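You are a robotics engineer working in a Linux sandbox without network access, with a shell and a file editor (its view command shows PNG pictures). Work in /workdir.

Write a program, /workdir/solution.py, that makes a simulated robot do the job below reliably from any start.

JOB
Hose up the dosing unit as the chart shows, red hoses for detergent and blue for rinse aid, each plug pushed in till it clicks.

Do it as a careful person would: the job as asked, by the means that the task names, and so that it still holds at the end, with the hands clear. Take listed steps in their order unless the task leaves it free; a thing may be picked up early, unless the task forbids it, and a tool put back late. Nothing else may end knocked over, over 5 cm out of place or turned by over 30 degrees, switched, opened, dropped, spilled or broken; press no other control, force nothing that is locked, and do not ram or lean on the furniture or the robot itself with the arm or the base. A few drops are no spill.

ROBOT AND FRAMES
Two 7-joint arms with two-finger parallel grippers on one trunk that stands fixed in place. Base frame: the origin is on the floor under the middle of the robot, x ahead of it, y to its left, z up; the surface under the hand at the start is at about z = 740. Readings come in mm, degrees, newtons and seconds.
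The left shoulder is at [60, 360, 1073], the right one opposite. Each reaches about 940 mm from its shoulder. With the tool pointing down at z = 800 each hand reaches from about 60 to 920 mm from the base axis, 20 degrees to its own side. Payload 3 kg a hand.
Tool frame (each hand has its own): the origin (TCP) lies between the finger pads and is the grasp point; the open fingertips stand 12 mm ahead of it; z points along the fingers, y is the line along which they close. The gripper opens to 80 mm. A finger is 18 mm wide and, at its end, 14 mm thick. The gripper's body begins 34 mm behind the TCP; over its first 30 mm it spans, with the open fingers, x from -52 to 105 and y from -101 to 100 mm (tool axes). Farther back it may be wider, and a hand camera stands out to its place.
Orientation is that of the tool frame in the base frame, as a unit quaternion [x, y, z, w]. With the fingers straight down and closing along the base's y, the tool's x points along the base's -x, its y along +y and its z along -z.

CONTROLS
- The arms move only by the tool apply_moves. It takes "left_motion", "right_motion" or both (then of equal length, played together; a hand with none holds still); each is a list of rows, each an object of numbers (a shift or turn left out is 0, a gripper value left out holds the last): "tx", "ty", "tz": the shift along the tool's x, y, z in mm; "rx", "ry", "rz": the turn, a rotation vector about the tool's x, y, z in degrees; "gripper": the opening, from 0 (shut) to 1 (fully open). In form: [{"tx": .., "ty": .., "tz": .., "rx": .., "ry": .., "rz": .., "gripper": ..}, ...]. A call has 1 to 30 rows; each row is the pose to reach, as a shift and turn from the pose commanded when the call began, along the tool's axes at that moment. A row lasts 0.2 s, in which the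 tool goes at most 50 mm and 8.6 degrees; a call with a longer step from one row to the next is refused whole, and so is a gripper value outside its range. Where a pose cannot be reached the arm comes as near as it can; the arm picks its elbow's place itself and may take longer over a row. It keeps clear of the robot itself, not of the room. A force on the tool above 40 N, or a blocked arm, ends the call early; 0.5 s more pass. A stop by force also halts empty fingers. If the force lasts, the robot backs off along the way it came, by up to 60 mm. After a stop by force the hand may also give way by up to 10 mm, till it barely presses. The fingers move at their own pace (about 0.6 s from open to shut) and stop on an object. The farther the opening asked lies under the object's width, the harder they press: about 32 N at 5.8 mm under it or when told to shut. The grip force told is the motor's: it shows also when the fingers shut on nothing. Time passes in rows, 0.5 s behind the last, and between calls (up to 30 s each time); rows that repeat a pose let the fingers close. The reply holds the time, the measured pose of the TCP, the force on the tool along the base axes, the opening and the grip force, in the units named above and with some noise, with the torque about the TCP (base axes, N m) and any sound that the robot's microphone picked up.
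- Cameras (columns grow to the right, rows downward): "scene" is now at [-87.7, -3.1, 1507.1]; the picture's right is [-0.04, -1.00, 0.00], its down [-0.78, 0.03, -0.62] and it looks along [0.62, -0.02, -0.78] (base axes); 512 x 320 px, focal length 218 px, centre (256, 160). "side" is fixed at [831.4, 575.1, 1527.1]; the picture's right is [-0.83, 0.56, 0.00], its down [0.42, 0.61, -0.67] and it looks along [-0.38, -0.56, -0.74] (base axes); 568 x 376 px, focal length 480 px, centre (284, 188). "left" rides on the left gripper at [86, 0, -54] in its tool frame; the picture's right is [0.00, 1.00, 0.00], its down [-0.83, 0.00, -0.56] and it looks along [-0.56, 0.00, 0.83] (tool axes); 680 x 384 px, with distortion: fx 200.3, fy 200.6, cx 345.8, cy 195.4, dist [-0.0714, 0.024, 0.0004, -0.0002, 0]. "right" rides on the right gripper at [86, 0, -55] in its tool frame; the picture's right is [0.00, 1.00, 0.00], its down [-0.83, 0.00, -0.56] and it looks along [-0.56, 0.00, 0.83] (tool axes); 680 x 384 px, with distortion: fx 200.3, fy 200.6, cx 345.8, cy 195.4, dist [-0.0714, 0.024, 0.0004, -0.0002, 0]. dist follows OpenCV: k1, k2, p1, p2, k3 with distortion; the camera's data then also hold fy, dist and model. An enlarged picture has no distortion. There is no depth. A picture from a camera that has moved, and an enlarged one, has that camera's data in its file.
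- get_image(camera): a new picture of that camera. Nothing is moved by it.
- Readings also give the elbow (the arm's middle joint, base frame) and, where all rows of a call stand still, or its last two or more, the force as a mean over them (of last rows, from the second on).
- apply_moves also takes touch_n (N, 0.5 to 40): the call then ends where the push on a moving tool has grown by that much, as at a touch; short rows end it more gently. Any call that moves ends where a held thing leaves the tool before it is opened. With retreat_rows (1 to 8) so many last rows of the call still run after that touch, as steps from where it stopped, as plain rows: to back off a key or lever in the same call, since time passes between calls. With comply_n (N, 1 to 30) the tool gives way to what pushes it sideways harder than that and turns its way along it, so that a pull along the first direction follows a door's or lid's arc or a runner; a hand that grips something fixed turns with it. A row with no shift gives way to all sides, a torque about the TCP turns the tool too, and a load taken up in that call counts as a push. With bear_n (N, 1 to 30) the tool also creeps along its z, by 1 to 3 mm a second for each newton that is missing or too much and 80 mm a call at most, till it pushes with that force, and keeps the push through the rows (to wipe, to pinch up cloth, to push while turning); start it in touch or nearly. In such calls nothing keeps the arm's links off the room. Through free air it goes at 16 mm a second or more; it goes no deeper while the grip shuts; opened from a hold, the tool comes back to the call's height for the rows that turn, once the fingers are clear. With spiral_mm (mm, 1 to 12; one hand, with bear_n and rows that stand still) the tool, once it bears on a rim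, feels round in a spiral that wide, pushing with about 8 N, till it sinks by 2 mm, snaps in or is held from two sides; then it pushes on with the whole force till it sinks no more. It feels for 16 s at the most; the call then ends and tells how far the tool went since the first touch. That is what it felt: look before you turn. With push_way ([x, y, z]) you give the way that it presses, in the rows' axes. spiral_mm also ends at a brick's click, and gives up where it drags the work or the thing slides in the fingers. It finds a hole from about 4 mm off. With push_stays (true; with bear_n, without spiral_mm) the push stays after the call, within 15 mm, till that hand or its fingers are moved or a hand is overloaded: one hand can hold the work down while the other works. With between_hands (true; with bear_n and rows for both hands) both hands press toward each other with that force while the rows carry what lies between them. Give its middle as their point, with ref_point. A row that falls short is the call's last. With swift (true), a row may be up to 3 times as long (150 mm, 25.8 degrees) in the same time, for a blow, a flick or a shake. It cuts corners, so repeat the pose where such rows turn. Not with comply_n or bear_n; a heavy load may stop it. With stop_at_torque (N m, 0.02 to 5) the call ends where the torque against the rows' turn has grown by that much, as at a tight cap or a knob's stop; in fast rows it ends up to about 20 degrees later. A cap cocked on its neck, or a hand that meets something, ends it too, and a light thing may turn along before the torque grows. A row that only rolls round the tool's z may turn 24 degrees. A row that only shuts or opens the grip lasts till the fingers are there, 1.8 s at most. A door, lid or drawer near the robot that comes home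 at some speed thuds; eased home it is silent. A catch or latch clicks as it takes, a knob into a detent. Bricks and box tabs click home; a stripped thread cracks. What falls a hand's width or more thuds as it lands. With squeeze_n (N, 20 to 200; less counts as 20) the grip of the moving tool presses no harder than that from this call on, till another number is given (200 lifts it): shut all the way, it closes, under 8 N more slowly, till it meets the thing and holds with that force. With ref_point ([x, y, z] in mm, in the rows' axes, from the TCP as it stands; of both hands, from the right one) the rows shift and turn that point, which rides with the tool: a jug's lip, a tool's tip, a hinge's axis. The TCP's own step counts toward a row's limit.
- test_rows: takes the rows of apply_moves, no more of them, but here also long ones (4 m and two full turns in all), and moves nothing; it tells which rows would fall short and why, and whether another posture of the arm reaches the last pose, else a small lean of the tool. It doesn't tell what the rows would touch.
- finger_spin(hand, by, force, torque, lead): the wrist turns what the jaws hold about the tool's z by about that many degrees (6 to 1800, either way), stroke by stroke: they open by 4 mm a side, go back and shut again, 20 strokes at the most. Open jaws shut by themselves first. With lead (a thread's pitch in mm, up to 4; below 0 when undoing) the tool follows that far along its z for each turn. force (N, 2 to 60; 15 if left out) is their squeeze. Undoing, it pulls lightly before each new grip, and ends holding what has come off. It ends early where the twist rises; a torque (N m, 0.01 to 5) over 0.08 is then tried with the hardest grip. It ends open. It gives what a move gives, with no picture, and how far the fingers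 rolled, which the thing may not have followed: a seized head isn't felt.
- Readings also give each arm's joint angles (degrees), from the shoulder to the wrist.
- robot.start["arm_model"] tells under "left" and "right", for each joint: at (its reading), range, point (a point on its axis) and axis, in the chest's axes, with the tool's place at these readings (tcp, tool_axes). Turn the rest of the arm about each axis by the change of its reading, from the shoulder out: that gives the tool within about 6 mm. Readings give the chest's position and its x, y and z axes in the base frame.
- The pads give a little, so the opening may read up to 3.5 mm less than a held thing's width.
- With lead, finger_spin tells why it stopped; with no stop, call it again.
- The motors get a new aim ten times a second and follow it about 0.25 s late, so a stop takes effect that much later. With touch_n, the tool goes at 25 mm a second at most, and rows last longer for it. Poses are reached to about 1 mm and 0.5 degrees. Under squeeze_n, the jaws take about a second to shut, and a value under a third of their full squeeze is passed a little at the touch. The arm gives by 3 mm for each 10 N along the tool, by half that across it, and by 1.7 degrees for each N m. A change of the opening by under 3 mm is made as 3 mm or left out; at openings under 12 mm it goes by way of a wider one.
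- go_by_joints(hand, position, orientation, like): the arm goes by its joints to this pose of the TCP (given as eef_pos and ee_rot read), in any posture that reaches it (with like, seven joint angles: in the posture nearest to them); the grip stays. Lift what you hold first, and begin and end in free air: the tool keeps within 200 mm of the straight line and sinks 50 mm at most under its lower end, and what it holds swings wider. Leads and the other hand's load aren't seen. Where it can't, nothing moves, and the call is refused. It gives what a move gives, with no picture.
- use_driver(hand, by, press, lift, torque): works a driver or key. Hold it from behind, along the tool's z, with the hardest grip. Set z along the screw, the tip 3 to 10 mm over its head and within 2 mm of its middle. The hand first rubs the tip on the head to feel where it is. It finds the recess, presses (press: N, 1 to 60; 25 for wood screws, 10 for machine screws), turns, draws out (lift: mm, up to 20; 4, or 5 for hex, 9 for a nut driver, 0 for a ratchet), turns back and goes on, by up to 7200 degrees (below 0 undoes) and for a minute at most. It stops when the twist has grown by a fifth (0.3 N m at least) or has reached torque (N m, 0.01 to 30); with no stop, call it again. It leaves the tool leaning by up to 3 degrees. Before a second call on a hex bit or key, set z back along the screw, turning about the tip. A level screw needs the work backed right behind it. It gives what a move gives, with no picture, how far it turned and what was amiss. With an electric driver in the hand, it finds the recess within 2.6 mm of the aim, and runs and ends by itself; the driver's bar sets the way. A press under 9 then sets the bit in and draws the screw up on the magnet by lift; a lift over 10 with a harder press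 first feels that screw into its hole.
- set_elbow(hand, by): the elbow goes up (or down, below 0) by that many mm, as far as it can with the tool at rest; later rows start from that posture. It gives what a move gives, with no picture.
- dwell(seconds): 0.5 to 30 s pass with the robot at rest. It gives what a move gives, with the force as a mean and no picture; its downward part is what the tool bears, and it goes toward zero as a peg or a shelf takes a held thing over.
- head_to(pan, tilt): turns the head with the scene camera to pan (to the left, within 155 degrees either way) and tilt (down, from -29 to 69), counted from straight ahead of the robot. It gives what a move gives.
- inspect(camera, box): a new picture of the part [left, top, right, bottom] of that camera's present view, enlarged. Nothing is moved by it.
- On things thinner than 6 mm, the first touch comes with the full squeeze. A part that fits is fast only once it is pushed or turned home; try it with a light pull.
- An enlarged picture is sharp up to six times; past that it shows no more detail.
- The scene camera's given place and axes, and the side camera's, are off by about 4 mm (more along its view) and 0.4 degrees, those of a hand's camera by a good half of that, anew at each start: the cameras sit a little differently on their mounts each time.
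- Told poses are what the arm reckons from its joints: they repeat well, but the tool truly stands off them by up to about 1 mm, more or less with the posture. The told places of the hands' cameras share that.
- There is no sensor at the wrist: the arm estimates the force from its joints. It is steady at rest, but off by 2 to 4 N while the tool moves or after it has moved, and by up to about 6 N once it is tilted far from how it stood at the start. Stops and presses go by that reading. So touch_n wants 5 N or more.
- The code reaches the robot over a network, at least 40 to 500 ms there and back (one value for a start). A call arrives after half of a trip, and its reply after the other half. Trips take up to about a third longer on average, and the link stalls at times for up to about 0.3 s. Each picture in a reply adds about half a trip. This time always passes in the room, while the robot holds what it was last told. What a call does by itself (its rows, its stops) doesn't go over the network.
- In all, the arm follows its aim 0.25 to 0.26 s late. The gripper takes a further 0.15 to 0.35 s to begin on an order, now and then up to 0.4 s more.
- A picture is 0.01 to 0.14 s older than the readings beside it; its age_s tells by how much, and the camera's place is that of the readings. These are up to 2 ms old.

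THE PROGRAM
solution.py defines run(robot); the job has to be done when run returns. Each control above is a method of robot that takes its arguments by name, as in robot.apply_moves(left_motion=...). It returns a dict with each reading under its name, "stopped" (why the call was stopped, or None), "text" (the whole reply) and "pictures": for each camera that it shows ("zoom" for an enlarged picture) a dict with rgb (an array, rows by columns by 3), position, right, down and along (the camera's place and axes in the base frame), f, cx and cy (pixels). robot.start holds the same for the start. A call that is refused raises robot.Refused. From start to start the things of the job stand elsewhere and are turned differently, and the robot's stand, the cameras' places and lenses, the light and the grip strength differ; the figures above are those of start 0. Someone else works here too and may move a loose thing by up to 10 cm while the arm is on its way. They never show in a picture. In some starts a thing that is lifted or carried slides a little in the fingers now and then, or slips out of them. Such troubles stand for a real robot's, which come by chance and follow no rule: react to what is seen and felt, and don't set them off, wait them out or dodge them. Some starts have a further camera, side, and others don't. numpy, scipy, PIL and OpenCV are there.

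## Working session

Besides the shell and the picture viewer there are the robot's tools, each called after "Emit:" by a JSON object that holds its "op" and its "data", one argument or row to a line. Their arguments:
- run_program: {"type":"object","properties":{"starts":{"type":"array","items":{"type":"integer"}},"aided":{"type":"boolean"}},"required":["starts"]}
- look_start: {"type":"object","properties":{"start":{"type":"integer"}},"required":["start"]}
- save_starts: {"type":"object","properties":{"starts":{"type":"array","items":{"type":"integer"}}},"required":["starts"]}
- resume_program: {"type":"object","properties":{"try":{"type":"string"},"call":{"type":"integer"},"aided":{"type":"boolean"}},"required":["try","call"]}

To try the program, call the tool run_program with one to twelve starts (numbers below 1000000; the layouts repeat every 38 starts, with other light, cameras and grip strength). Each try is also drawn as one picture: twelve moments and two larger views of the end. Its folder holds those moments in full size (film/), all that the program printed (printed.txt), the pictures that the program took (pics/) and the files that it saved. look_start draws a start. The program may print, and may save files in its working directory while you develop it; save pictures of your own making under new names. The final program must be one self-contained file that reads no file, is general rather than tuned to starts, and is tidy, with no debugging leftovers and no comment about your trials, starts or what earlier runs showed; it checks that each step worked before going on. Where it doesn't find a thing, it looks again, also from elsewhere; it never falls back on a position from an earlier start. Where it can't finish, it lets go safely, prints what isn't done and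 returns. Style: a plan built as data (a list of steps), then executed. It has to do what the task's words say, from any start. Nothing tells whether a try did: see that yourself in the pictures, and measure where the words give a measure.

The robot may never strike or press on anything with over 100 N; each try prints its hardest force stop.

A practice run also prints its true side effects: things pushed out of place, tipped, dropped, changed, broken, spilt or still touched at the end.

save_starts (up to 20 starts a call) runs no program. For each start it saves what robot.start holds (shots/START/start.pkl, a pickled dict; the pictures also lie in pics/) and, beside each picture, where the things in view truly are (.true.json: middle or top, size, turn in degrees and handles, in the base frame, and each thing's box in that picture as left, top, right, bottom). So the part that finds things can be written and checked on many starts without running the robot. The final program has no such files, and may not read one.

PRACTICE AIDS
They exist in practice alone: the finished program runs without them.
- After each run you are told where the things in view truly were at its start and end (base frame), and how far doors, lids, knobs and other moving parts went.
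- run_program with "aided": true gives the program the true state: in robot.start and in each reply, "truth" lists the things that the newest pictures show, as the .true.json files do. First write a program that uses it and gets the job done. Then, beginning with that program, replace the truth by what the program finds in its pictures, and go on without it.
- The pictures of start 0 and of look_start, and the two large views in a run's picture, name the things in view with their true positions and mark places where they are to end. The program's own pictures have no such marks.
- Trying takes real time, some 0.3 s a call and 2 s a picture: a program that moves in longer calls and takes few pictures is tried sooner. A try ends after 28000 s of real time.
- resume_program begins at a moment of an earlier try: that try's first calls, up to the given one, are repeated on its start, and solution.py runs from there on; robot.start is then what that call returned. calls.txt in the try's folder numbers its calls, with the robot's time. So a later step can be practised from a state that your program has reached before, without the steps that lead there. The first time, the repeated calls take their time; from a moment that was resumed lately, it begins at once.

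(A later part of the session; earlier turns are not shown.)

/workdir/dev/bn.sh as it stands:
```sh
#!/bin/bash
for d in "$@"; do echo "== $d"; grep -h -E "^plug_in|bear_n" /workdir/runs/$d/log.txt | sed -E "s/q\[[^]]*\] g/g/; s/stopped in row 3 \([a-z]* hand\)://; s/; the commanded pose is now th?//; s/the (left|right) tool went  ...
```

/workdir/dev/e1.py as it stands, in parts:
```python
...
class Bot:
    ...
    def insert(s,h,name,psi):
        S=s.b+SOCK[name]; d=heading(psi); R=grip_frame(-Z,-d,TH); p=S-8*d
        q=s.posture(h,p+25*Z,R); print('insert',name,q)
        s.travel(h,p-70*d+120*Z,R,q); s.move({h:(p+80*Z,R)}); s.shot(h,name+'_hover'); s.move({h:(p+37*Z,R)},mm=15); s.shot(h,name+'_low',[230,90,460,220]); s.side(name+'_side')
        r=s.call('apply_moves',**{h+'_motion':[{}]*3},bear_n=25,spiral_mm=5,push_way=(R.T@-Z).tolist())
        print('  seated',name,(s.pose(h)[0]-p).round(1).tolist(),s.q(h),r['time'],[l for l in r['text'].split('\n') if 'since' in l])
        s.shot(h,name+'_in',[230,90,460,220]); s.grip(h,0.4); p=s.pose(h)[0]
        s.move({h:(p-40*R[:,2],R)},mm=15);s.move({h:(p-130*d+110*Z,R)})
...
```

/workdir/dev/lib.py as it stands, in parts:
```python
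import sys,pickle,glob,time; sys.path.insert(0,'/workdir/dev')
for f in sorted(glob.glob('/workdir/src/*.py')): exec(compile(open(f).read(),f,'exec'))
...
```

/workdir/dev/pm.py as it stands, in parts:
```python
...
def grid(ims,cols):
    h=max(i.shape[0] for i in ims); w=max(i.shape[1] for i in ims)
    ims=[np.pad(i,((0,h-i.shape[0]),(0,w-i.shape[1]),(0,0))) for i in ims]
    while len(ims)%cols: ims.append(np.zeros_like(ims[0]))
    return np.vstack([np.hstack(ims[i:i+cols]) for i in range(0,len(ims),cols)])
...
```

View /workdir/view/a.png

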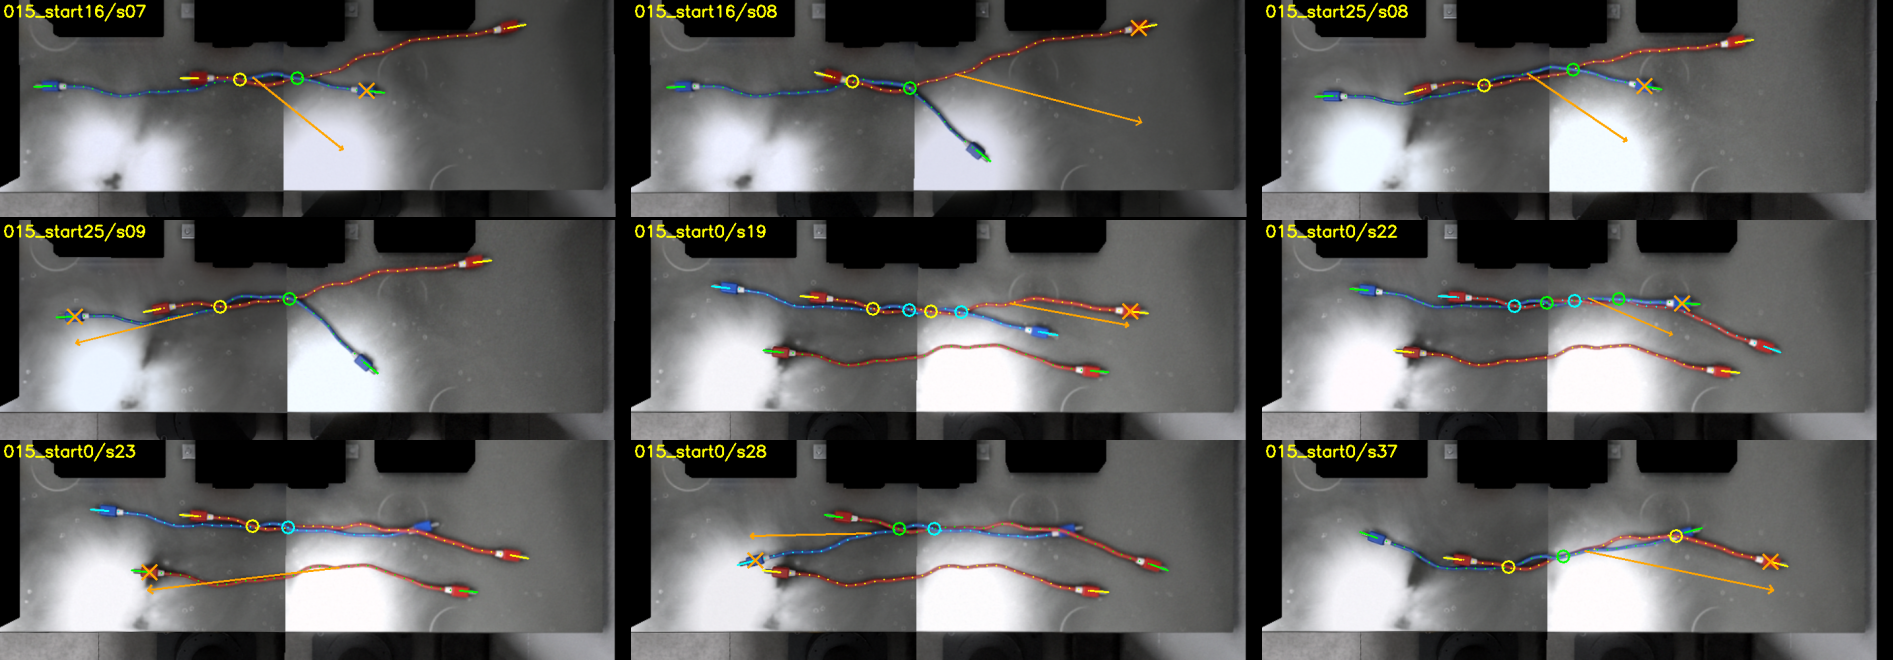

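Emit:
{"op": "run_program", "data": {
  "starts": [28,29,30,31,32,33,34,35,36,37,22,23]
}}

```text
start 28: the program ran to its end; ended at 733 s after 367 calls; force stops 0; side effects: none; picture: runs/016_start28/film.png
truly, at the start (base frame, mm): red hose middle [314.0, 140.0, 744.0]; red hose plug middle [327.0, 403.0, 748.0], turned -65.0 degrees; red hose plug middle [301.0, -123.0, 748.0], turned -82.0 degrees; blue hose middle [385.0, -126.0, 744.0]; blue hose plug middle [371.0, 137.0, 748.0], turned -75.0 degrees; blue hose plug middle [376.0, -388.0, 748.0], turned -103.0 degrees; red hose middle [442.0, 8.0, 744.0]; red hose plug middle [459.0, 270.0, 748.0], turned -39.0 degrees; red hose plug middle [443.0, -256.0, 748.0], turned 3.0 degrees; blue hose middle [440.0, 108.0, 746.0]; blue hose plug middle [378.0, 358.0, 748.0], turned -85.0 degrees; blue hose plug middle [483.0, -143.0, 748.0], turned 155.0 degrees; blanking plug middle [558.0, -235.0, 798.0], turned 90.0 degrees; hose chart middle [768.0, 21.0, 903.0], turned -94.0 degrees; stacking post middle [378.0, 480.0, 785.0], turned 90.0 degrees
truly, at the end (base frame, mm): red hose middle [586.0, 120.0, 954.0]; red hose plug middle [550.0, 245.0, 875.0], turned 145.0 degrees; red hose plug middle [548.0, 110.0, 838.0], turned -10.0 degrees; blue hose middle [596.0, -156.0, 939.0]; blue hose plug middle [548.0, -70.0, 838.0], turned -174.0 degrees; blue hose plug middle [558.0, -187.0, 798.0], turned 25.0 degrees; red hose middle [573.0, -116.0, 928.0]; red hose plug middle [547.0, 54.0, 838.0], turned -175.0 degrees; red hose plug middle [558.0, -283.0, 798.0], turned 125.0 degrees; blue hose middle [587.0, 139.0, 955.0]; blue hose plug middle [550.0, 325.0, 875.0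], turned 141.0 degrees; blue hose plug middle [548.0, -14.0, 838.0], turned -100.0 degrees; blanking plug middle [558.0, -235.0, 798.0], turned 90.0 degrees; stacking post middle [378.0, 480.0, 785.0], turned 90.0 degrees; hose chart middle [768.0, 21.0, 903.0], turned -94.0 degrees
Trouble: stopped in row 5 (right hand): the held thing left the tool; the comma
open 0
01H2H3!3

start 29: the program ran to its end; ended at 678 s after 380 calls; force stops 0; side effects: none; picture: runs/016_start29/film.png
truly, at the start (base frame, mm): red hose middle [295.0, 95.0, 744.0]; red hose plug middle [275.0, 357.0, 748.0], turned -58.0 degrees; red hose plug middle [315.0, -168.0, 748.0], turned -73.0 degrees; blue hose middle [424.0, -4.0, 744.0]; blue hose plug middle [355.0, 248.0, 748.0], turned 67.0 degrees; blue hose plug middle [481.0, -259.0, 748.0], turned 42.0 degrees; red hose middle [377.0, -16.0, 746.0]; red hose plug middle [440.0, 240.0, 748.0], turned 52.0 degrees; red hose plug middle [326.0, -274.0, 748.0], turned 46.0 degrees; blue hose middle [366.0, 105.0, 744.0]; blue hose plug middle [332.0, 360.0, 748.0], turned 12.0 degrees; blue hose plug middle [422.0, -148.0, 748.0], turned 114.0 degrees; blanking plug middle [558.0, -235.0, 798.0], turned 90.0 degrees; hose chart middle [760.0, 120.0, 903.0], turned -104.0 degrees; stacking post middle [378.0, 480.0, 785.0], turned 90.0 degrees; cross divider middle [585.0, 567.0, 771.0], turned -90.0 degrees
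truly, at the end (base frame, mm): red hose middle [587.0, 142.0, 977.0]; red hose plug middle [550.0, 245.0, 875.0], turned 145.0 degrees; red hose plug middle [548.0, 110.0, 838.0], turned -11.0 degrees; blue hose middle [568.0, 139.0, 963.0]; blue hose plug middle [550.0, 326.0, 875.0], turned 142.0 degrees; blue hose plug middle [548.0, -14.0, 838.0], turned -10.0 degrees; red hose middle [582.0, -125.0, 923.0]; red hose plug middle [548.0, 54.0, 838.0], turned -175.0 degrees; red hose plug middle [558.0, -283.0, 798.0], turned 35.0 degrees; blue hose middle [608.0, -152.0, 933.0]; blue hose plug middle [548.0, -70.0, 838.0], turned -175.0 degrees; blue hose plug middle [558.0, -187.0, 798.0], turned 25.0 degrees; blanking plug middle [558.0, -235.0, 798.0], turned 90.0 degrees; hose chart middle [760.0, 120.0, 903.0], turned -104.0 degrees; stacking post middle [378.0, 480.0, 785.0], turned 90.0 degrees
Trouble: stopped (left hand): the held thing left the tool; the commanded pose 
open 0
0HS13H!H2

start 30: the program ran to its end; ended at 2581 s after 1733 calls; force stops 1, the hardest at 48 N; side effects: pressed on wallx- with the arm or base; picture: runs/016_start30/film.png
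truly, at the start (base frame, mm): red hose middle [281.0, 117.0, 744.0]; red hose plug middle [278.0, 381.0, 748.0], turned -61.0 degrees; red hose plug middle [285.0, -146.0, 748.0], turned -78.0 degrees; blue hose middle [455.0, -114.0, 745.0]; blue hose plug middle [481.0, 138.0, 749.0], turned 72.0 degrees; blue hose plug middle [449.0, -371.0, 748.0], turned -130.0 degrees; red hose middle [453.0, 57.0, 748.0]; red hose plug middle [484.0, 314.0, 748.0], turned 44.0 degrees; red hose plug middle [365.0, -169.0, 748.0], turned 33.0 degrees; blue hose middle [461.0, 108.0, 745.0]; blue hose plug middle [467.0, 370.0, 748.0], turned -92.0 degrees; blue hose plug middle [422.0, -145.0, 750.0], turned 68.0 degrees; blanking plug middle [558.0, -235.0, 798.0], turned 90.0 degrees; hose chart middle [741.0, 109.0, 903.0], turned -93.0 degrees; stacking post middle [378.0, 480.0, 785.0], turned 90.0 degrees; stacking post middle [378.0, 538.0, 785.0], turned 90.0 degrees
truly, at the end (base frame, mm): red hose middle [245.0, 34.0, 734.0]; red hose plug middle [268.0, 259.0, 750.0], turned -116.0 degrees; red hose plug middle [382.0, -166.0, 749.0], turned -46.0 degrees; blue hose middle [518.0, -154.0, 943.0]; blue hose plug middle [548.0, -70.0, 838.0], turned 95.0 degrees; blue hose plug middle [558.0, -187.0, 798.0], turned 115.0 degrees; red hose middle [356.0, 117.0, 749.0]; red hose plug middle [336.0, -147.0, 752.0], turned 167.0 degrees; red hose plug middle [358.0, 380.0, 750.0], turned -10.0 degrees; blue hose middle [354.0, 64.0, 744.0]; blue hose plug middle [304.0, 318.0, 748.0], turned -83.0 degrees; blue hose plug middle [411.0, -192.0, 748.0], turned -98.0 degrees; blanking plug middle [559.0, -235.0, 798.0], turned 89.0 degrees; hose chart middle [741.0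, 109.0, 903.0], turned -93.0 degrees; stacking post middle [378.0, 480.0, 785.0], turned 90.0 degrees
Trouble: the hose no longer lies where it was seen
Trouble: the hose no longer lies where it was seen
Trouble: the fingers did not shut on the hose as they should
Trouble: the fingers did not shut on the hose as they should
Trouble: the fingers did not shut on the hose as they should
Trouble: stopped in row 2 (right hand): the held thing left the tool; the comma
Trouble: the hose no longer lies where it was seen
Trouble: stopped (right hand): the arm was blocked (forearm on something outsid
Trouble: a finger came down on something
Trouble: the plug did not click into BOILER
Trouble: the plug did not click into BOILER
Trouble: the plug did not click into BOILER
Trouble: stopped (right hand): the held thing left the tool; the commanded pose
Trouble: the plug did not click into BOILER
Trouble: the plug did not click into BOILER
Trouble: the plug did not click into BOILER
Trouble: the plug did not click into BOILER
Trouble: the plug did not click into BOILER
Trouble: the plug did not click into BOILER
Trouble: the plug did not click into BOILER
Trouble: the plug did not click into BOILER
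Trouble: the plug did not click into BOILER
Trouble: the plug did not click into BOILER
Trouble: stopped (right hand): the held thing left the tool; the commanded pose
Trouble: stopped in row 3 (right hand): the force on the tool passed its limit 
Trouble: the plug did not click into rinse OUT
open 3
0!0!HS!S!S!SS!SS!S!SS!HS1!H1!1!1!1!1!1!1!1!1!1!1!1!1!1!1!1!u1SH

start 31: the program ran to its end; ended at 1434 s after 864 calls; force stops 0; side effects: none; picture: runs/016_start31/film.png
truly, at the start (base frame, mm): red hose middle [304.0, 29.0, 744.0]; red hose plug middle [292.0, 292.0, 748.0], turned -59.0 degrees; red hose plug middle [315.0, -234.0, 748.0], turned -77.0 degrees; blue hose middle [450.0, -137.0, 744.0]; blue hose plug middle [482.0, 121.0, 748.0], turned -27.0 degrees; blue hose plug middle [435.0, -397.0, 748.0], turned 78.0 degrees; red hose middle [471.0, -61.0, 746.0]; red hose plug middle [437.0, 197.0, 748.0], turned 62.0 degrees; red hose plug middle [486.0, -318.0, 748.0], turned -149.0 degrees; blue hose middle [370.0, 96.0, 744.0]; blue hose plug middle [341.0, 358.0, 748.0], turned -55.0 degrees; blue hose plug middle [400.0, -166.0, 748.0], turned -73.0 degrees; blanking plug middle [558.0, -235.0, 798.0], turned 90.0 degrees; hose chart middle [757.0, -27.0, 903.0], turned -83.0 degrees; cross divider middle [585.0, 567.0, 771.0], turned -90.0 degrees; cross divider middle [535.0, 567.0, 771.0], turned -90.0 degrees
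truly, at the end (base frame, mm): red hose middle [566.0, 144.0, 985.0]; red hose plug middle [550.0, 245.0, 875.0], turned 145.0 degrees; red hose plug middle [548.0, 110.0, 838.0], turned -10.0 degrees; blue hose middle [546.0, 146.0, 962.0]; blue hose plug middle [550.0, 325.0, 875.0], turned 52.0 degrees; blue hose plug middle [547.0, -14.0, 838.0], turned -10.0 degrees; red hose middle [554.0, -109.0, 923.0]; red hose plug middle [548.0, 54.0, 839.0], turned 95.0 degrees; red hose plug middle [558.0, -283.0, 798.0], turned 126.0 degrees; blue hose middle [597.0, -157.0, 939.0]; blue hose plug middle [548.0, -70.0, 838.0], turned -175.0 degrees; blue hose plug middle [558.0, -187.0, 798.0], turned 25.0 degrees; blanking plug middle [558.0, -235.0, 798.0], turned 90.0 degrees; hose chart middle [757.0, -27.0, 903.0], turned -83.0 degrees; stacking post middle [378.0, 480.0, 785.0], turned 90.0 degrees
Trouble: stopped (right hand): the arm was blocked (forearm on something outsid
Trouble: stopped (right hand): the arm was blocked (forearm on something outsid
Trouble: the plug did not click into TANK
Trouble: the plug did not click into TANK
Trouble: the plug did not click into TANK
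Trouble: the plug did not click into TANK
Trouble: the plug did not click into TANK
Trouble: the plug did not click into TANK
Trouble: the plug did not click into TANK
open 0
0S1SS!S!RH3!3!3!3!3!3!3!3H2

start 32: the program ran to its end; ended at 535 s after 354 calls; force stops 0; side effects: none; picture: runs/016_start32/film.png
truly, at the start (base frame, mm): red hose middle [364.0, 90.0, 744.0]; red hose plug middle [380.0, 353.0, 748.0], turned -65.0 degrees; red hose plug middle [347.0, -173.0, 748.0], turned -83.0 degrees; blue hose middle [520.0, 22.0, 746.0]; blue hose plug middle [512.0, 285.0, 748.0], turned 22.0 degrees; blue hose plug middle [519.0, -240.0, 748.0], turned 67.0 degrees; red hose middle [513.0, -63.0, 744.0]; red hose plug middle [479.0, 196.0, 748.0], turned -14.0 degrees; red hose plug middle [544.0, -320.0, 748.0], turned -159.0 degrees; blue hose middle [417.0, -30.0, 744.0]; blue hose plug middle [436.0, 233.0, 748.0], turned -66.0 degrees; blue hose plug middle [399.0, -293.0, 748.0], turned -83.0 degrees; blanking plug middle [608.0, -235.0, 798.0], turned 90.0 degrees; hose chart middle [791.0, 116.0, 903.0], turned -99.0 degrees; stacking post middle [428.0, 480.0, 785.0], turned 90.0 degrees
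truly, at the end (base frame, mm): red hose middle [635.0, 145.0, 978.0]; red hose plug middle [600.0, 245.0, 875.0], turned 144.0 degrees; red hose plug middle [598.0, 110.0, 838.0], turned -11.0 degrees; blue hose middle [611.0, 146.0, 960.0]; blue hose plug middle [600.0, 325.0, 875.0], turned 51.0 degrees; blue hose plug middle [597.0, -14.0, 838.0], turned -10.0 degrees; red hose middle [616.0, -129.0, 926.0]; red hose plug middle [597.0, 54.0, 838.0], turned -176.0 degrees; red hose plug middle [608.0, -283.0, 798.0], turned -55.0 degrees; blue hose middle [647.0, -157.0, 939.0]; blue hose plug middle [598.0, -70.0, 838.0], turned -176.0 degrees; blue hose plug middle [608.0, -187.0, 798.0], turned 25.0 degrees; blanking plug middle [608.0, -235.0, 798.0], turned 90.0 degrees; hose chart middle [791.0, 116.0, 903.0], turned -99.0 degrees; stacking post middle [428.0, 480.0, 785.0], turned 90.0 degrees
open 0
01RH2RH3

start 33: the program ran to its end; ended at 851 s after 559 calls; force stops 0; side effects: none; picture: runs/016_start33/film.png
truly, at the start (base frame, mm): red hose middle [298.0, 42.0, 746.0]; red hose plug middle [302.0, 306.0, 748.0], turned -91.0 degrees; red hose plug middle [294.0, -222.0, 749.0], turned 88.0 degrees; blue hose middle [305.0, -55.0, 746.0]; blue hose plug middle [326.0, 207.0, 748.0], turned 60.0 degrees; blue hose plug middle [308.0, -318.0, 748.0], turned -19.0 degrees; red hose middle [431.0, -24.0, 744.0]; red hose plug middle [458.0, 234.0, 749.0], turned 80.0 degrees; red hose plug middle [421.0, -286.0, 748.0], turned 65.0 degrees; blue hose middle [450.0, 148.0, 745.0]; blue hose plug middle [450.0, 408.0, 748.0], turned 46.0 degrees; blue hose plug middle [420.0, -108.0, 749.0], turned 77.0 degrees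; blanking plug middle [558.0, -235.0, 798.0], turned 90.0 degrees; hose chart middle [754.0, 134.0, 903.0], turned -104.0 degrees; stacking post middle [378.0, 480.0, 785.0], turned 90.0 degrees; stacking post middle [378.0, 538.0, 785.0], turned 90.0 degrees
truly, at the end (base frame, mm): red hose middle [579.0, 142.0, 980.0]; red hose plug middle [550.0, 245.0, 875.0], turned 145.0 degrees; red hose plug middle [548.0, 110.0, 838.0], turned -10.0 degrees; blue hose middle [614.0, -152.0, 927.0]; blue hose plug middle [548.0, -70.0, 838.0], turned -176.0 degrees; blue hose plug middle [558.0, -187.0, 798.0], turned 25.0 degrees; red hose middle [586.0, -125.0, 918.0]; red hose plug middle [548.0, 54.0, 838.0], turned 95.0 degrees; red hose plug middle [558.0, -283.0, 798.0], turned 35.0 degrees; blue hose middle [559.0, 144.0, 964.0]; blue hose plug middle [550.0, 325.0, 875.0], turned -128.0 degrees; blue hose plug middle [547.0, -14.0, 838.0], turned -10.0 degrees; blanking plug middle [558.0, -235.0, 798.0], turned 90.0 degrees; hose chart middle [754.0, 134.0, 903.0], turned -104.0 degrees; stacking post middle [378.0, 480.0, 785.0], turned 90.0 degrees
Trouble: stopped (right hand): the arm was blocked (forearm on something outsid
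Trouble: stopped (right hand): the arm was blocked (forearm on something outsid
open 0
S10SSSSSSH!H!H3H2

start 34: the program ran to its end; ended at 2335 s after 1395 calls; force stops 1, the hardest at 40 N; side effects: du hose a is still touched; picture: runs/016_start34/film.png
truly, at the start (base frame, mm): red hose middle [361.0, 142.0, 744.0]; red hose plug middle [389.0, 402.0, 748.0], turned 29.0 degrees; red hose plug middle [309.0, -114.0, 748.0], turned -101.0 degrees; blue hose middle [373.0, -31.0, 746.0]; blue hose plug middle [306.0, 222.0, 748.0], turned -44.0 degrees; blue hose plug middle [378.0, -290.0, 748.0], turned -106.0 degrees; red hose middle [430.0, -66.0, 745.0]; red hose plug middle [441.0, 197.0, 749.0], turned 88.0 degrees; red hose plug middle [419.0, -329.0, 748.0], turned -75.0 degrees; blue hose middle [449.0, 52.0, 744.0]; blue hose plug middle [411.0, 313.0, 748.0], turned -73.0 degrees; blue hose plug middle [487.0, -209.0, 748.0], turned -65.0 degrees; blanking plug middle [558.0, -235.0, 798.0], turned 90.0 degrees; hose chart middle [774.0, -101.0, 903.0], turned -101.0 degrees
truly, at the end (base frame, mm): red hose middle [423.0, 25.0, 756.0]; red hose plug middle [403.0, 238.0, 749.0], turned -164.0 degrees; red hose plug middle [257.0, -116.0, 748.0], turned -52.0 degrees; blue hose middle [475.0, -96.0, 819.0]; blue hose plug middle [548.0, -70.0, 838.0], turned -176.0 degrees; blue hose plug middle [558.0, -187.0, 798.0], turned 25.0 degrees; red hose middle [485.0, 75.0, 919.0]; red hose plug middle [452.0, 200.0, 1067.0], turned 180.0 degrees; red hose plug middle [401.0, -97.0, 756.0], turned 49.0 degrees; blue hose middle [442.0, 50.0, 744.0]; blue hose plug middle [412.0, 312.0, 748.0], turned -20.0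 degrees; blue hose plug middle [488.0, -210.0, 748.0], turned -49.0 degrees; blanking plug middle [558.0, -235.0, 798.0], turned 90.0 degrees; hose chart middle [774.0, -101.0, 903.0], turned -101.0 degrees; stacking post middle [378.0, 480.0, 785.0], turned 90.0 degrees
Trouble: the plug did not click into detergent IN
Trouble: the hose no longer lies where it was seen
Trouble: the hose no longer lies where it was seen
Trouble: the plug did not click into detergent CAN
Trouble: the plug did not click into detergent CAN
Trouble: the plug did not click into detergent CAN
Trouble: the plug did not click into detergent IN
Trouble: the plug did not click into detergent IN
Trouble: the plug did not click into detergent IN
Trouble: the plug did not click into detergent IN
Trouble: the plug did not click into detergent IN
Trouble: stopped in row 2 (right hand): the held thing left the tool; the comma
Trouble: a pose is out of reach
Trouble: a pose is out of reach
Trouble: a pose is out of reach
Trouble: a pose is out of reach
Trouble: a pose is out of reach
Trouble: a pose is out of reach
Trouble: a pose is out of reach
Trouble: a pose is out of reach
Trouble: a pose is out of reach
open 3
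10!uS!SS!HRSSSSS0!SS0!0!SSSH0!u0!u0!u0!u0!u0!!!!!!!!!

start 35: the program ran to its end; ended at 696 s after 395 calls; force stops 0; side effects: none; picture: runs/016_start35/film.png
truly, at the start (base frame, mm): red hose middle [366.0, 133.0, 744.0]; red hose plug middle [360.0, 397.0, 748.0], turned -62.0 degrees; red hose plug middle [371.0, -130.0, 748.0], turned -77.0 degrees; blue hose middle [393.0, 36.0, 744.0]; blue hose plug middle [398.0, 300.0, 748.0], turned -64.0 degrees; blue hose plug middle [388.0, -227.0, 748.0], turned -79.0 degrees; red hose middle [452.0, -36.0, 744.0]; red hose plug middle [491.0, 226.0, 748.0], turned -83.0 degrees; red hose plug middle [399.0, -294.0, 748.0], turned -101.0 degrees; blue hose middle [527.0, 46.0, 744.0]; blue hose plug middle [520.0, 309.0, 748.0], turned -63.0 degrees; blue hose plug middle [535.0, -218.0, 748.0], turned -78.0 degrees; blanking plug middle [608.0, -235.0, 798.0], turned 90.0 degrees; stacking post middle [428.0, 480.0, 785.0], turned 90.0 degrees; hose chart middle [815.0, 17.0, 903.0], turned -104.0 degrees; stacking post middle [428.0, 538.0, 785.0], turned 90.0 degrees
truly, at the end (base frame, mm): red hose middle [625.0, 142.0, 982.0]; red hose plug middle [600.0, 245.0, 875.0], turned 145.0 degrees; red hose plug middle [598.0, 110.0, 838.0], turned -10.0 degrees; blue hose middle [662.0, -152.0, 930.0]; blue hose plug middle [598.0, -70.0, 838.0], turned -175.0 degrees; blue hose plug middle [608.0, -187.0, 798.0], turned 25.0 degrees; red hose middle [634.0, -123.0, 918.0]; red hose plug middle [598.0, 54.0, 838.0], turned 95.0 degrees; red hose plug middle [608.0, -283.0, 798.0], turned 35.0 degrees; blue hose middle [607.0, 137.0, 964.0]; blue hose plug middle [599.0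, 326.0, 876.0], turned 142.0 degrees; blue hose plug middle [598.0, -14.0, 838.0], turned -10.0 degrees; blanking plug middle [609.0, -235.0, 798.0], turned 90.0 degrees; stacking post middle [428.0, 480.0, 785.0], turned 90.0 degrees; hose chart middle [815.0, 17.0, 903.0], turned -104.0 degrees
open 0
SS01H3RH2

start 36: the program ran to its end; ended at 541 s after 322 calls; force stops 0; side effects: none; picture: runs/016_start36/film.png
truly, at the start (base frame, mm): red hose middle [315.0, -47.0, 746.0]; red hose plug middle [279.0, 214.0, 748.0], turned -74.0 degrees; red hose plug middle [310.0, -307.0, 748.0], turned -136.0 degrees; blue hose middle [317.0, 36.0, 744.0]; blue hose plug middle [341.0, 298.0, 748.0], turned 22.0 degrees; blue hose plug middle [286.0, -224.0, 748.0], turned -67.0 degrees; red hose middle [450.0, -73.0, 744.0]; red hose plug middle [442.0, 190.0, 748.0], turned -41.0 degrees; red hose plug middle [459.0, -337.0, 748.0], turned -66.0 degrees; blue hose middle [421.0, 85.0, 744.0]; blue hose plug middle [449.0, 347.0, 748.0], turned -67.0 degrees; blue hose plug middle [393.0, -177.0, 748.0], turned -87.0 degrees; blanking plug middle [558.0, -235.0, 798.0], turned 90.0 degrees; hose chart middle [782.0, -55.0, 903.0], turned -97.0 degrees; stacking post middle [378.0, 480.0, 785.0], turned 90.0 degrees; stacking post middle [378.0, 538.0, 785.0], turned 90.0 degrees
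truly, at the end (base frame, mm): red hose middle [581.0, 143.0, 980.0]; red hose plug middle [550.0, 245.0, 875.0], turned 145.0 degrees; red hose plug middle [548.0, 110.0, 838.0], turned -10.0 degrees; blue hose middle [601.0, -155.0, 937.0]; blue hose plug middle [548.0, -70.0, 838.0], turned -175.0 degrees; blue hose plug middle [558.0, -187.0, 798.0], turned 25.0 degrees; red hose middle [577.0, -123.0, 921.0]; red hose plug middle [548.0, 54.0, 838.0], turned 95.0 degrees; red hose plug middle [558.0, -283.0, 798.0], turned 35.0 degrees; blue hose middle [557.0, 146.0, 961.0]; blue hose plug middle [550.0, 325.0, 875.0], turned 52.0 degrees; blue hose plug middle [547.0, -14.0, 838.0], turned -11.0 degrees; blanking plug middle [558.0, -235.0, 798.0], turned 90.0 degrees; stacking post middle [378.0, 480.0, 785.0], turned 90.0 degrees; hose chart middle [782.0, -55.0, 903.0], turned -97.0 degrees
open 0
01H2H3

start 37: the program ran to its end; ended at 650 s after 365 calls; force stops 0; side effects: none; picture: runs/016_start37/film.png
truly, at the start (base frame, mm): red hose middle [303.0, 81.0, 744.0]; red hose plug middle [324.0, 344.0, 748.0], turned -66.0 degrees; red hose plug middle [282.0, -181.0, 748.0], turned -84.0 degrees; blue hose middle [471.0, -141.0, 744.0]; blue hose plug middle [471.0, 123.0, 748.0], turned -10.0 degrees; blue hose plug middle [470.0, -404.0, 748.0], turned -21.0 degrees; red hose middle [407.0, 5.0, 745.0]; red hose plug middle [469.0, 256.0, 749.0], turned 64.0 degrees; red hose plug middle [387.0, -257.0, 748.0], turned -69.0 degrees; blue hose middle [438.0, 89.0, 744.0]; blue hose plug middle [442.0, 351.0, 748.0], turned -87.0 degrees; blue hose plug middle [429.0, -174.0, 748.0], turned -98.0 degrees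; blanking plug middle [558.0, -235.0, 798.0], turned 90.0 degrees; hose chart middle [712.0, 26.0, 903.0], turned -95.0 degrees; stacking post middle [378.0, 480.0, 785.0], turned 90.0 degrees; stacking post middle [378.0, 538.0, 785.0], turned 90.0 degrees
truly, at the end (base frame, mm): red hose middle [567.0, 143.0, 984.0]; red hose plug middle [550.0, 245.0, 875.0], turned 145.0 degrees; red hose plug middle [548.0, 110.0, 838.0], turned -10.0 degrees; blue hose middle [616.0, -144.0, 926.0]; blue hose plug middle [548.0, -70.0, 838.0], turned 95.0 degrees; blue hose plug middle [558.0, -187.0, 798.0], turned 25.0 degrees; red hose middle [584.0, -124.0, 921.0]; red hose plug middle [548.0, 54.0, 838.0], turned 95.0 degrees; red hose plug middle [558.0, -283.0, 798.0], turned 35.0 degrees; blue hose middle [541.0, 144.0, 962.0]; blue hose plug middle [550.0, 325.0, 875.0], turned 52.0 degrees; blue hose plug middle [548.0, -14.0, 838.0], turned -10.0 degrees; blanking plug middle [558.0, -235.0, 798.0], turned 90.0 degrees; hose chart middle [712.0, 26.0, 903.0], turned -95.0 degrees; stacking post middle [378.0, 480.0, 785.0], turned 90.0 degrees
open 0
0H1H3H2

start 22: the program ran to its end; ended at 654 s after 409 calls; force stops 0; side effects: none; picture: runs/016_start22/film.png
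truly, at the start (base frame, mm): red hose middle [323.0, 110.0, 744.0]; red hose plug middle [310.0, 373.0, 748.0], turned -59.0 degrees; red hose plug middle [336.0, -153.0, 748.0], turned -76.0 degrees; blue hose middle [477.0, 81.0, 744.0]; blue hose plug middle [471.0, 345.0, 748.0], turned -80.0 degrees; blue hose plug middle [490.0, -183.0, 748.0], turned -80.0 degrees; red hose middle [437.0, -43.0, 744.0]; red hose plug middle [438.0, 220.0, 748.0], turned -63.0 degrees; red hose plug middle [436.0, -307.0, 748.0], turned -78.0 degrees; blue hose middle [386.0, 11.0, 744.0]; blue hose plug middle [398.0, 274.0, 748.0], turned -64.0 degrees; blue hose plug middle [374.0, -252.0, 748.0], turned -82.0 degrees; blanking plug middle [558.0, -235.0, 798.0], turned 90.0 degrees; hose chart middle [729.0, 81.0, 903.0], turned -85.0 degrees; stacking post middle [378.0, 480.0, 785.0], turned 90.0 degrees; cross divider middle [535.0, 567.0, 771.0], turned -90.0 degrees
truly, at the end (base frame, mm): red hose middle [586.0, 141.0, 977.0]; red hose plug middle [550.0, 245.0, 875.0], turned 145.0 degrees; red hose plug middle [548.0, 110.0, 838.0], turned -10.0 degrees; blue hose middle [569.0, 140.0, 962.0]; blue hose plug middle [550.0, 325.0, 875.0], turned 142.0 degrees; blue hose plug middle [548.0, -14.0, 838.0], turned -10.0 degrees; red hose middle [583.0, -125.0, 922.0]; red hose plug middle [548.0, 54.0, 838.0], turned -175.0 degrees; red hose plug middle [558.0, -283.0, 798.0], turned 35.0 degrees; blue hose middle [610.0, -153.0, 931.0]; blue hose plug middle [548.0, -70.0, 838.0], turned -175.0 degrees; blue hose plug middle [558.0, -187.0, 798.0], turned 26.0 degrees; blanking plug middle [558.0, -235.0, 798.0], turned 90.0 degrees; hose chart middle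 [729.0, 81.0, 903.0], turned -85.0 degrees; stacking post middle [378.0, 480.0, 785.0], turned 90.0 degrees
Trouble: the plug did not click into rinse CAN
open 0
01H3RH2!2

start 23: the program ran to its end; ended at 3792 s after 2179 calls; force stops 1, the hardest at 46 N; side effects: du hose a is still touched; du hose b is still touched; picture: runs/016_start23/film.png
truly, at the start (base frame, mm): red hose middle [294.0, 135.0, 744.0]; red hose plug middle [295.0, 399.0, 748.0], turned -62.0 degrees; red hose plug middle [294.0, -128.0, 748.0], turned -79.0 degrees; blue hose middle [447.0, -124.0, 744.0]; blue hose plug middle [483.0, 137.0, 748.0], turned 34.0 degrees; blue hose plug middle [407.0, -383.0, 748.0], turned 33.0 degrees; red hose middle [416.0, -35.0, 746.0]; red hose plug middle [413.0, 228.0, 748.0], turned -90.0 degrees; red hose plug middle [457.0, -294.0, 749.0], turned 114.0 degrees; blue hose middle [446.0, 145.0, 744.0]; blue hose plug middle [491.0, 402.0, 748.0], turned 45.0 degrees; blue hose plug middle [377.0, -106.0, 748.0], turned -93.0 degrees; blanking plug middle [558.0, -235.0, 798.0], turned 90.0 degrees; hose chart middle [743.0, -58.0, 903.0], turned -105.0 degrees; stacking post middle [378.0, 480.0, 785.0], turned 90.0 degrees
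truly, at the end (base frame, mm): red hose middle [294.0, 135.0, 744.0]; red hose plug middle [295.0, 399.0, 748.0], turned -72.0 degrees; red hose plug middle [294.0, -128.0, 748.0], turned -81.0 degrees; blue hose middle [447.0, -124.0, 744.0]; blue hose plug middle [483.0, 137.0, 748.0], turned 1.0 degrees; blue hose plug middle [407.0, -384.0, 748.0], turned -29.0 degrees; red hose middle [604.0, 148.0, 967.0]; red hose plug middle [550.0, 245.0, 875.0], turned 145.0 degrees; red hose plug middle [547.0, 110.0, 838.0], turned -10.0 degrees; blue hose middle [523.0, 2.0, 966.0]; blue hose plug middle [451.0, 201.0, 1067.0], turned 90.0 degrees; blue hose plug middle [557.0, -189.0, 809.0], turned 27.0 degrees; blanking plug middle [558.0, -235.0, 798.0], turned 90.0 degrees; hose chart middle [743.0, -58.0, 903.0], turned -105.0 degrees; stacking post middle [378.0, 480.0, 785.0], turned 90.0 degrees
Trouble: the hose no longer lies where it was seen
Trouble: the hose no longer lies where it was seen
Trouble: the plug did not click into detergent IN
Trouble: the plug did not click into BOILER
Trouble: the plug did not click into BOILER
Trouble: the plug did not click into BOILER
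Trouble: the plug did not click into BOILER
Trouble: the plug did not click into BOILER
Trouble: the plug did not click into BOILER
Trouble: the plug did not click into BOILER
Trouble: the plug did not click into BOILER
Trouble: the plug did not click into BOILER
Trouble: the plug did not click into BOILER
Trouble: the plug did not click into BOILER
Trouble: the plug did not click into BOILER
Trouble: the plug did not click into BOILER
Trouble: the plug did not click into BOILER
Trouble: the plug did not click into BOILER
Trouble: the plug did not click into BOILER
Trouble: the plug did not click into BOILER
Trouble: the plug did not click into BOILER
Trouble: the plug did not click into BOILER
Trouble: the plug did not click into BOILER
Trouble: the plug did not click into BOILER
Trouble: the plug did not click into BOILER
Trouble: the plug did not click into BOILER
Trouble: the plug did not click into BOILER
Trouble: the plug did not click into BOILER
Trouble: the plug did not click into BOILER
Trouble: the plug did not click into BOILER
Trouble: the plug did not click into BOILER
Trouble: the plug did not click into BOILER
Trouble: the plug did not click into BOILER
EXC Trouble('stopped (right hand): the force on the tool passed its limit at 46 N (the readings are from after the stop); the commanded pose is now the me
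0!0!H0!u0H1!1!1!1!1!1!1!1!1!1!1!1!1!1!1!1!1!1!1!1!1!1!1!1!1!1!1!1!1!1
```

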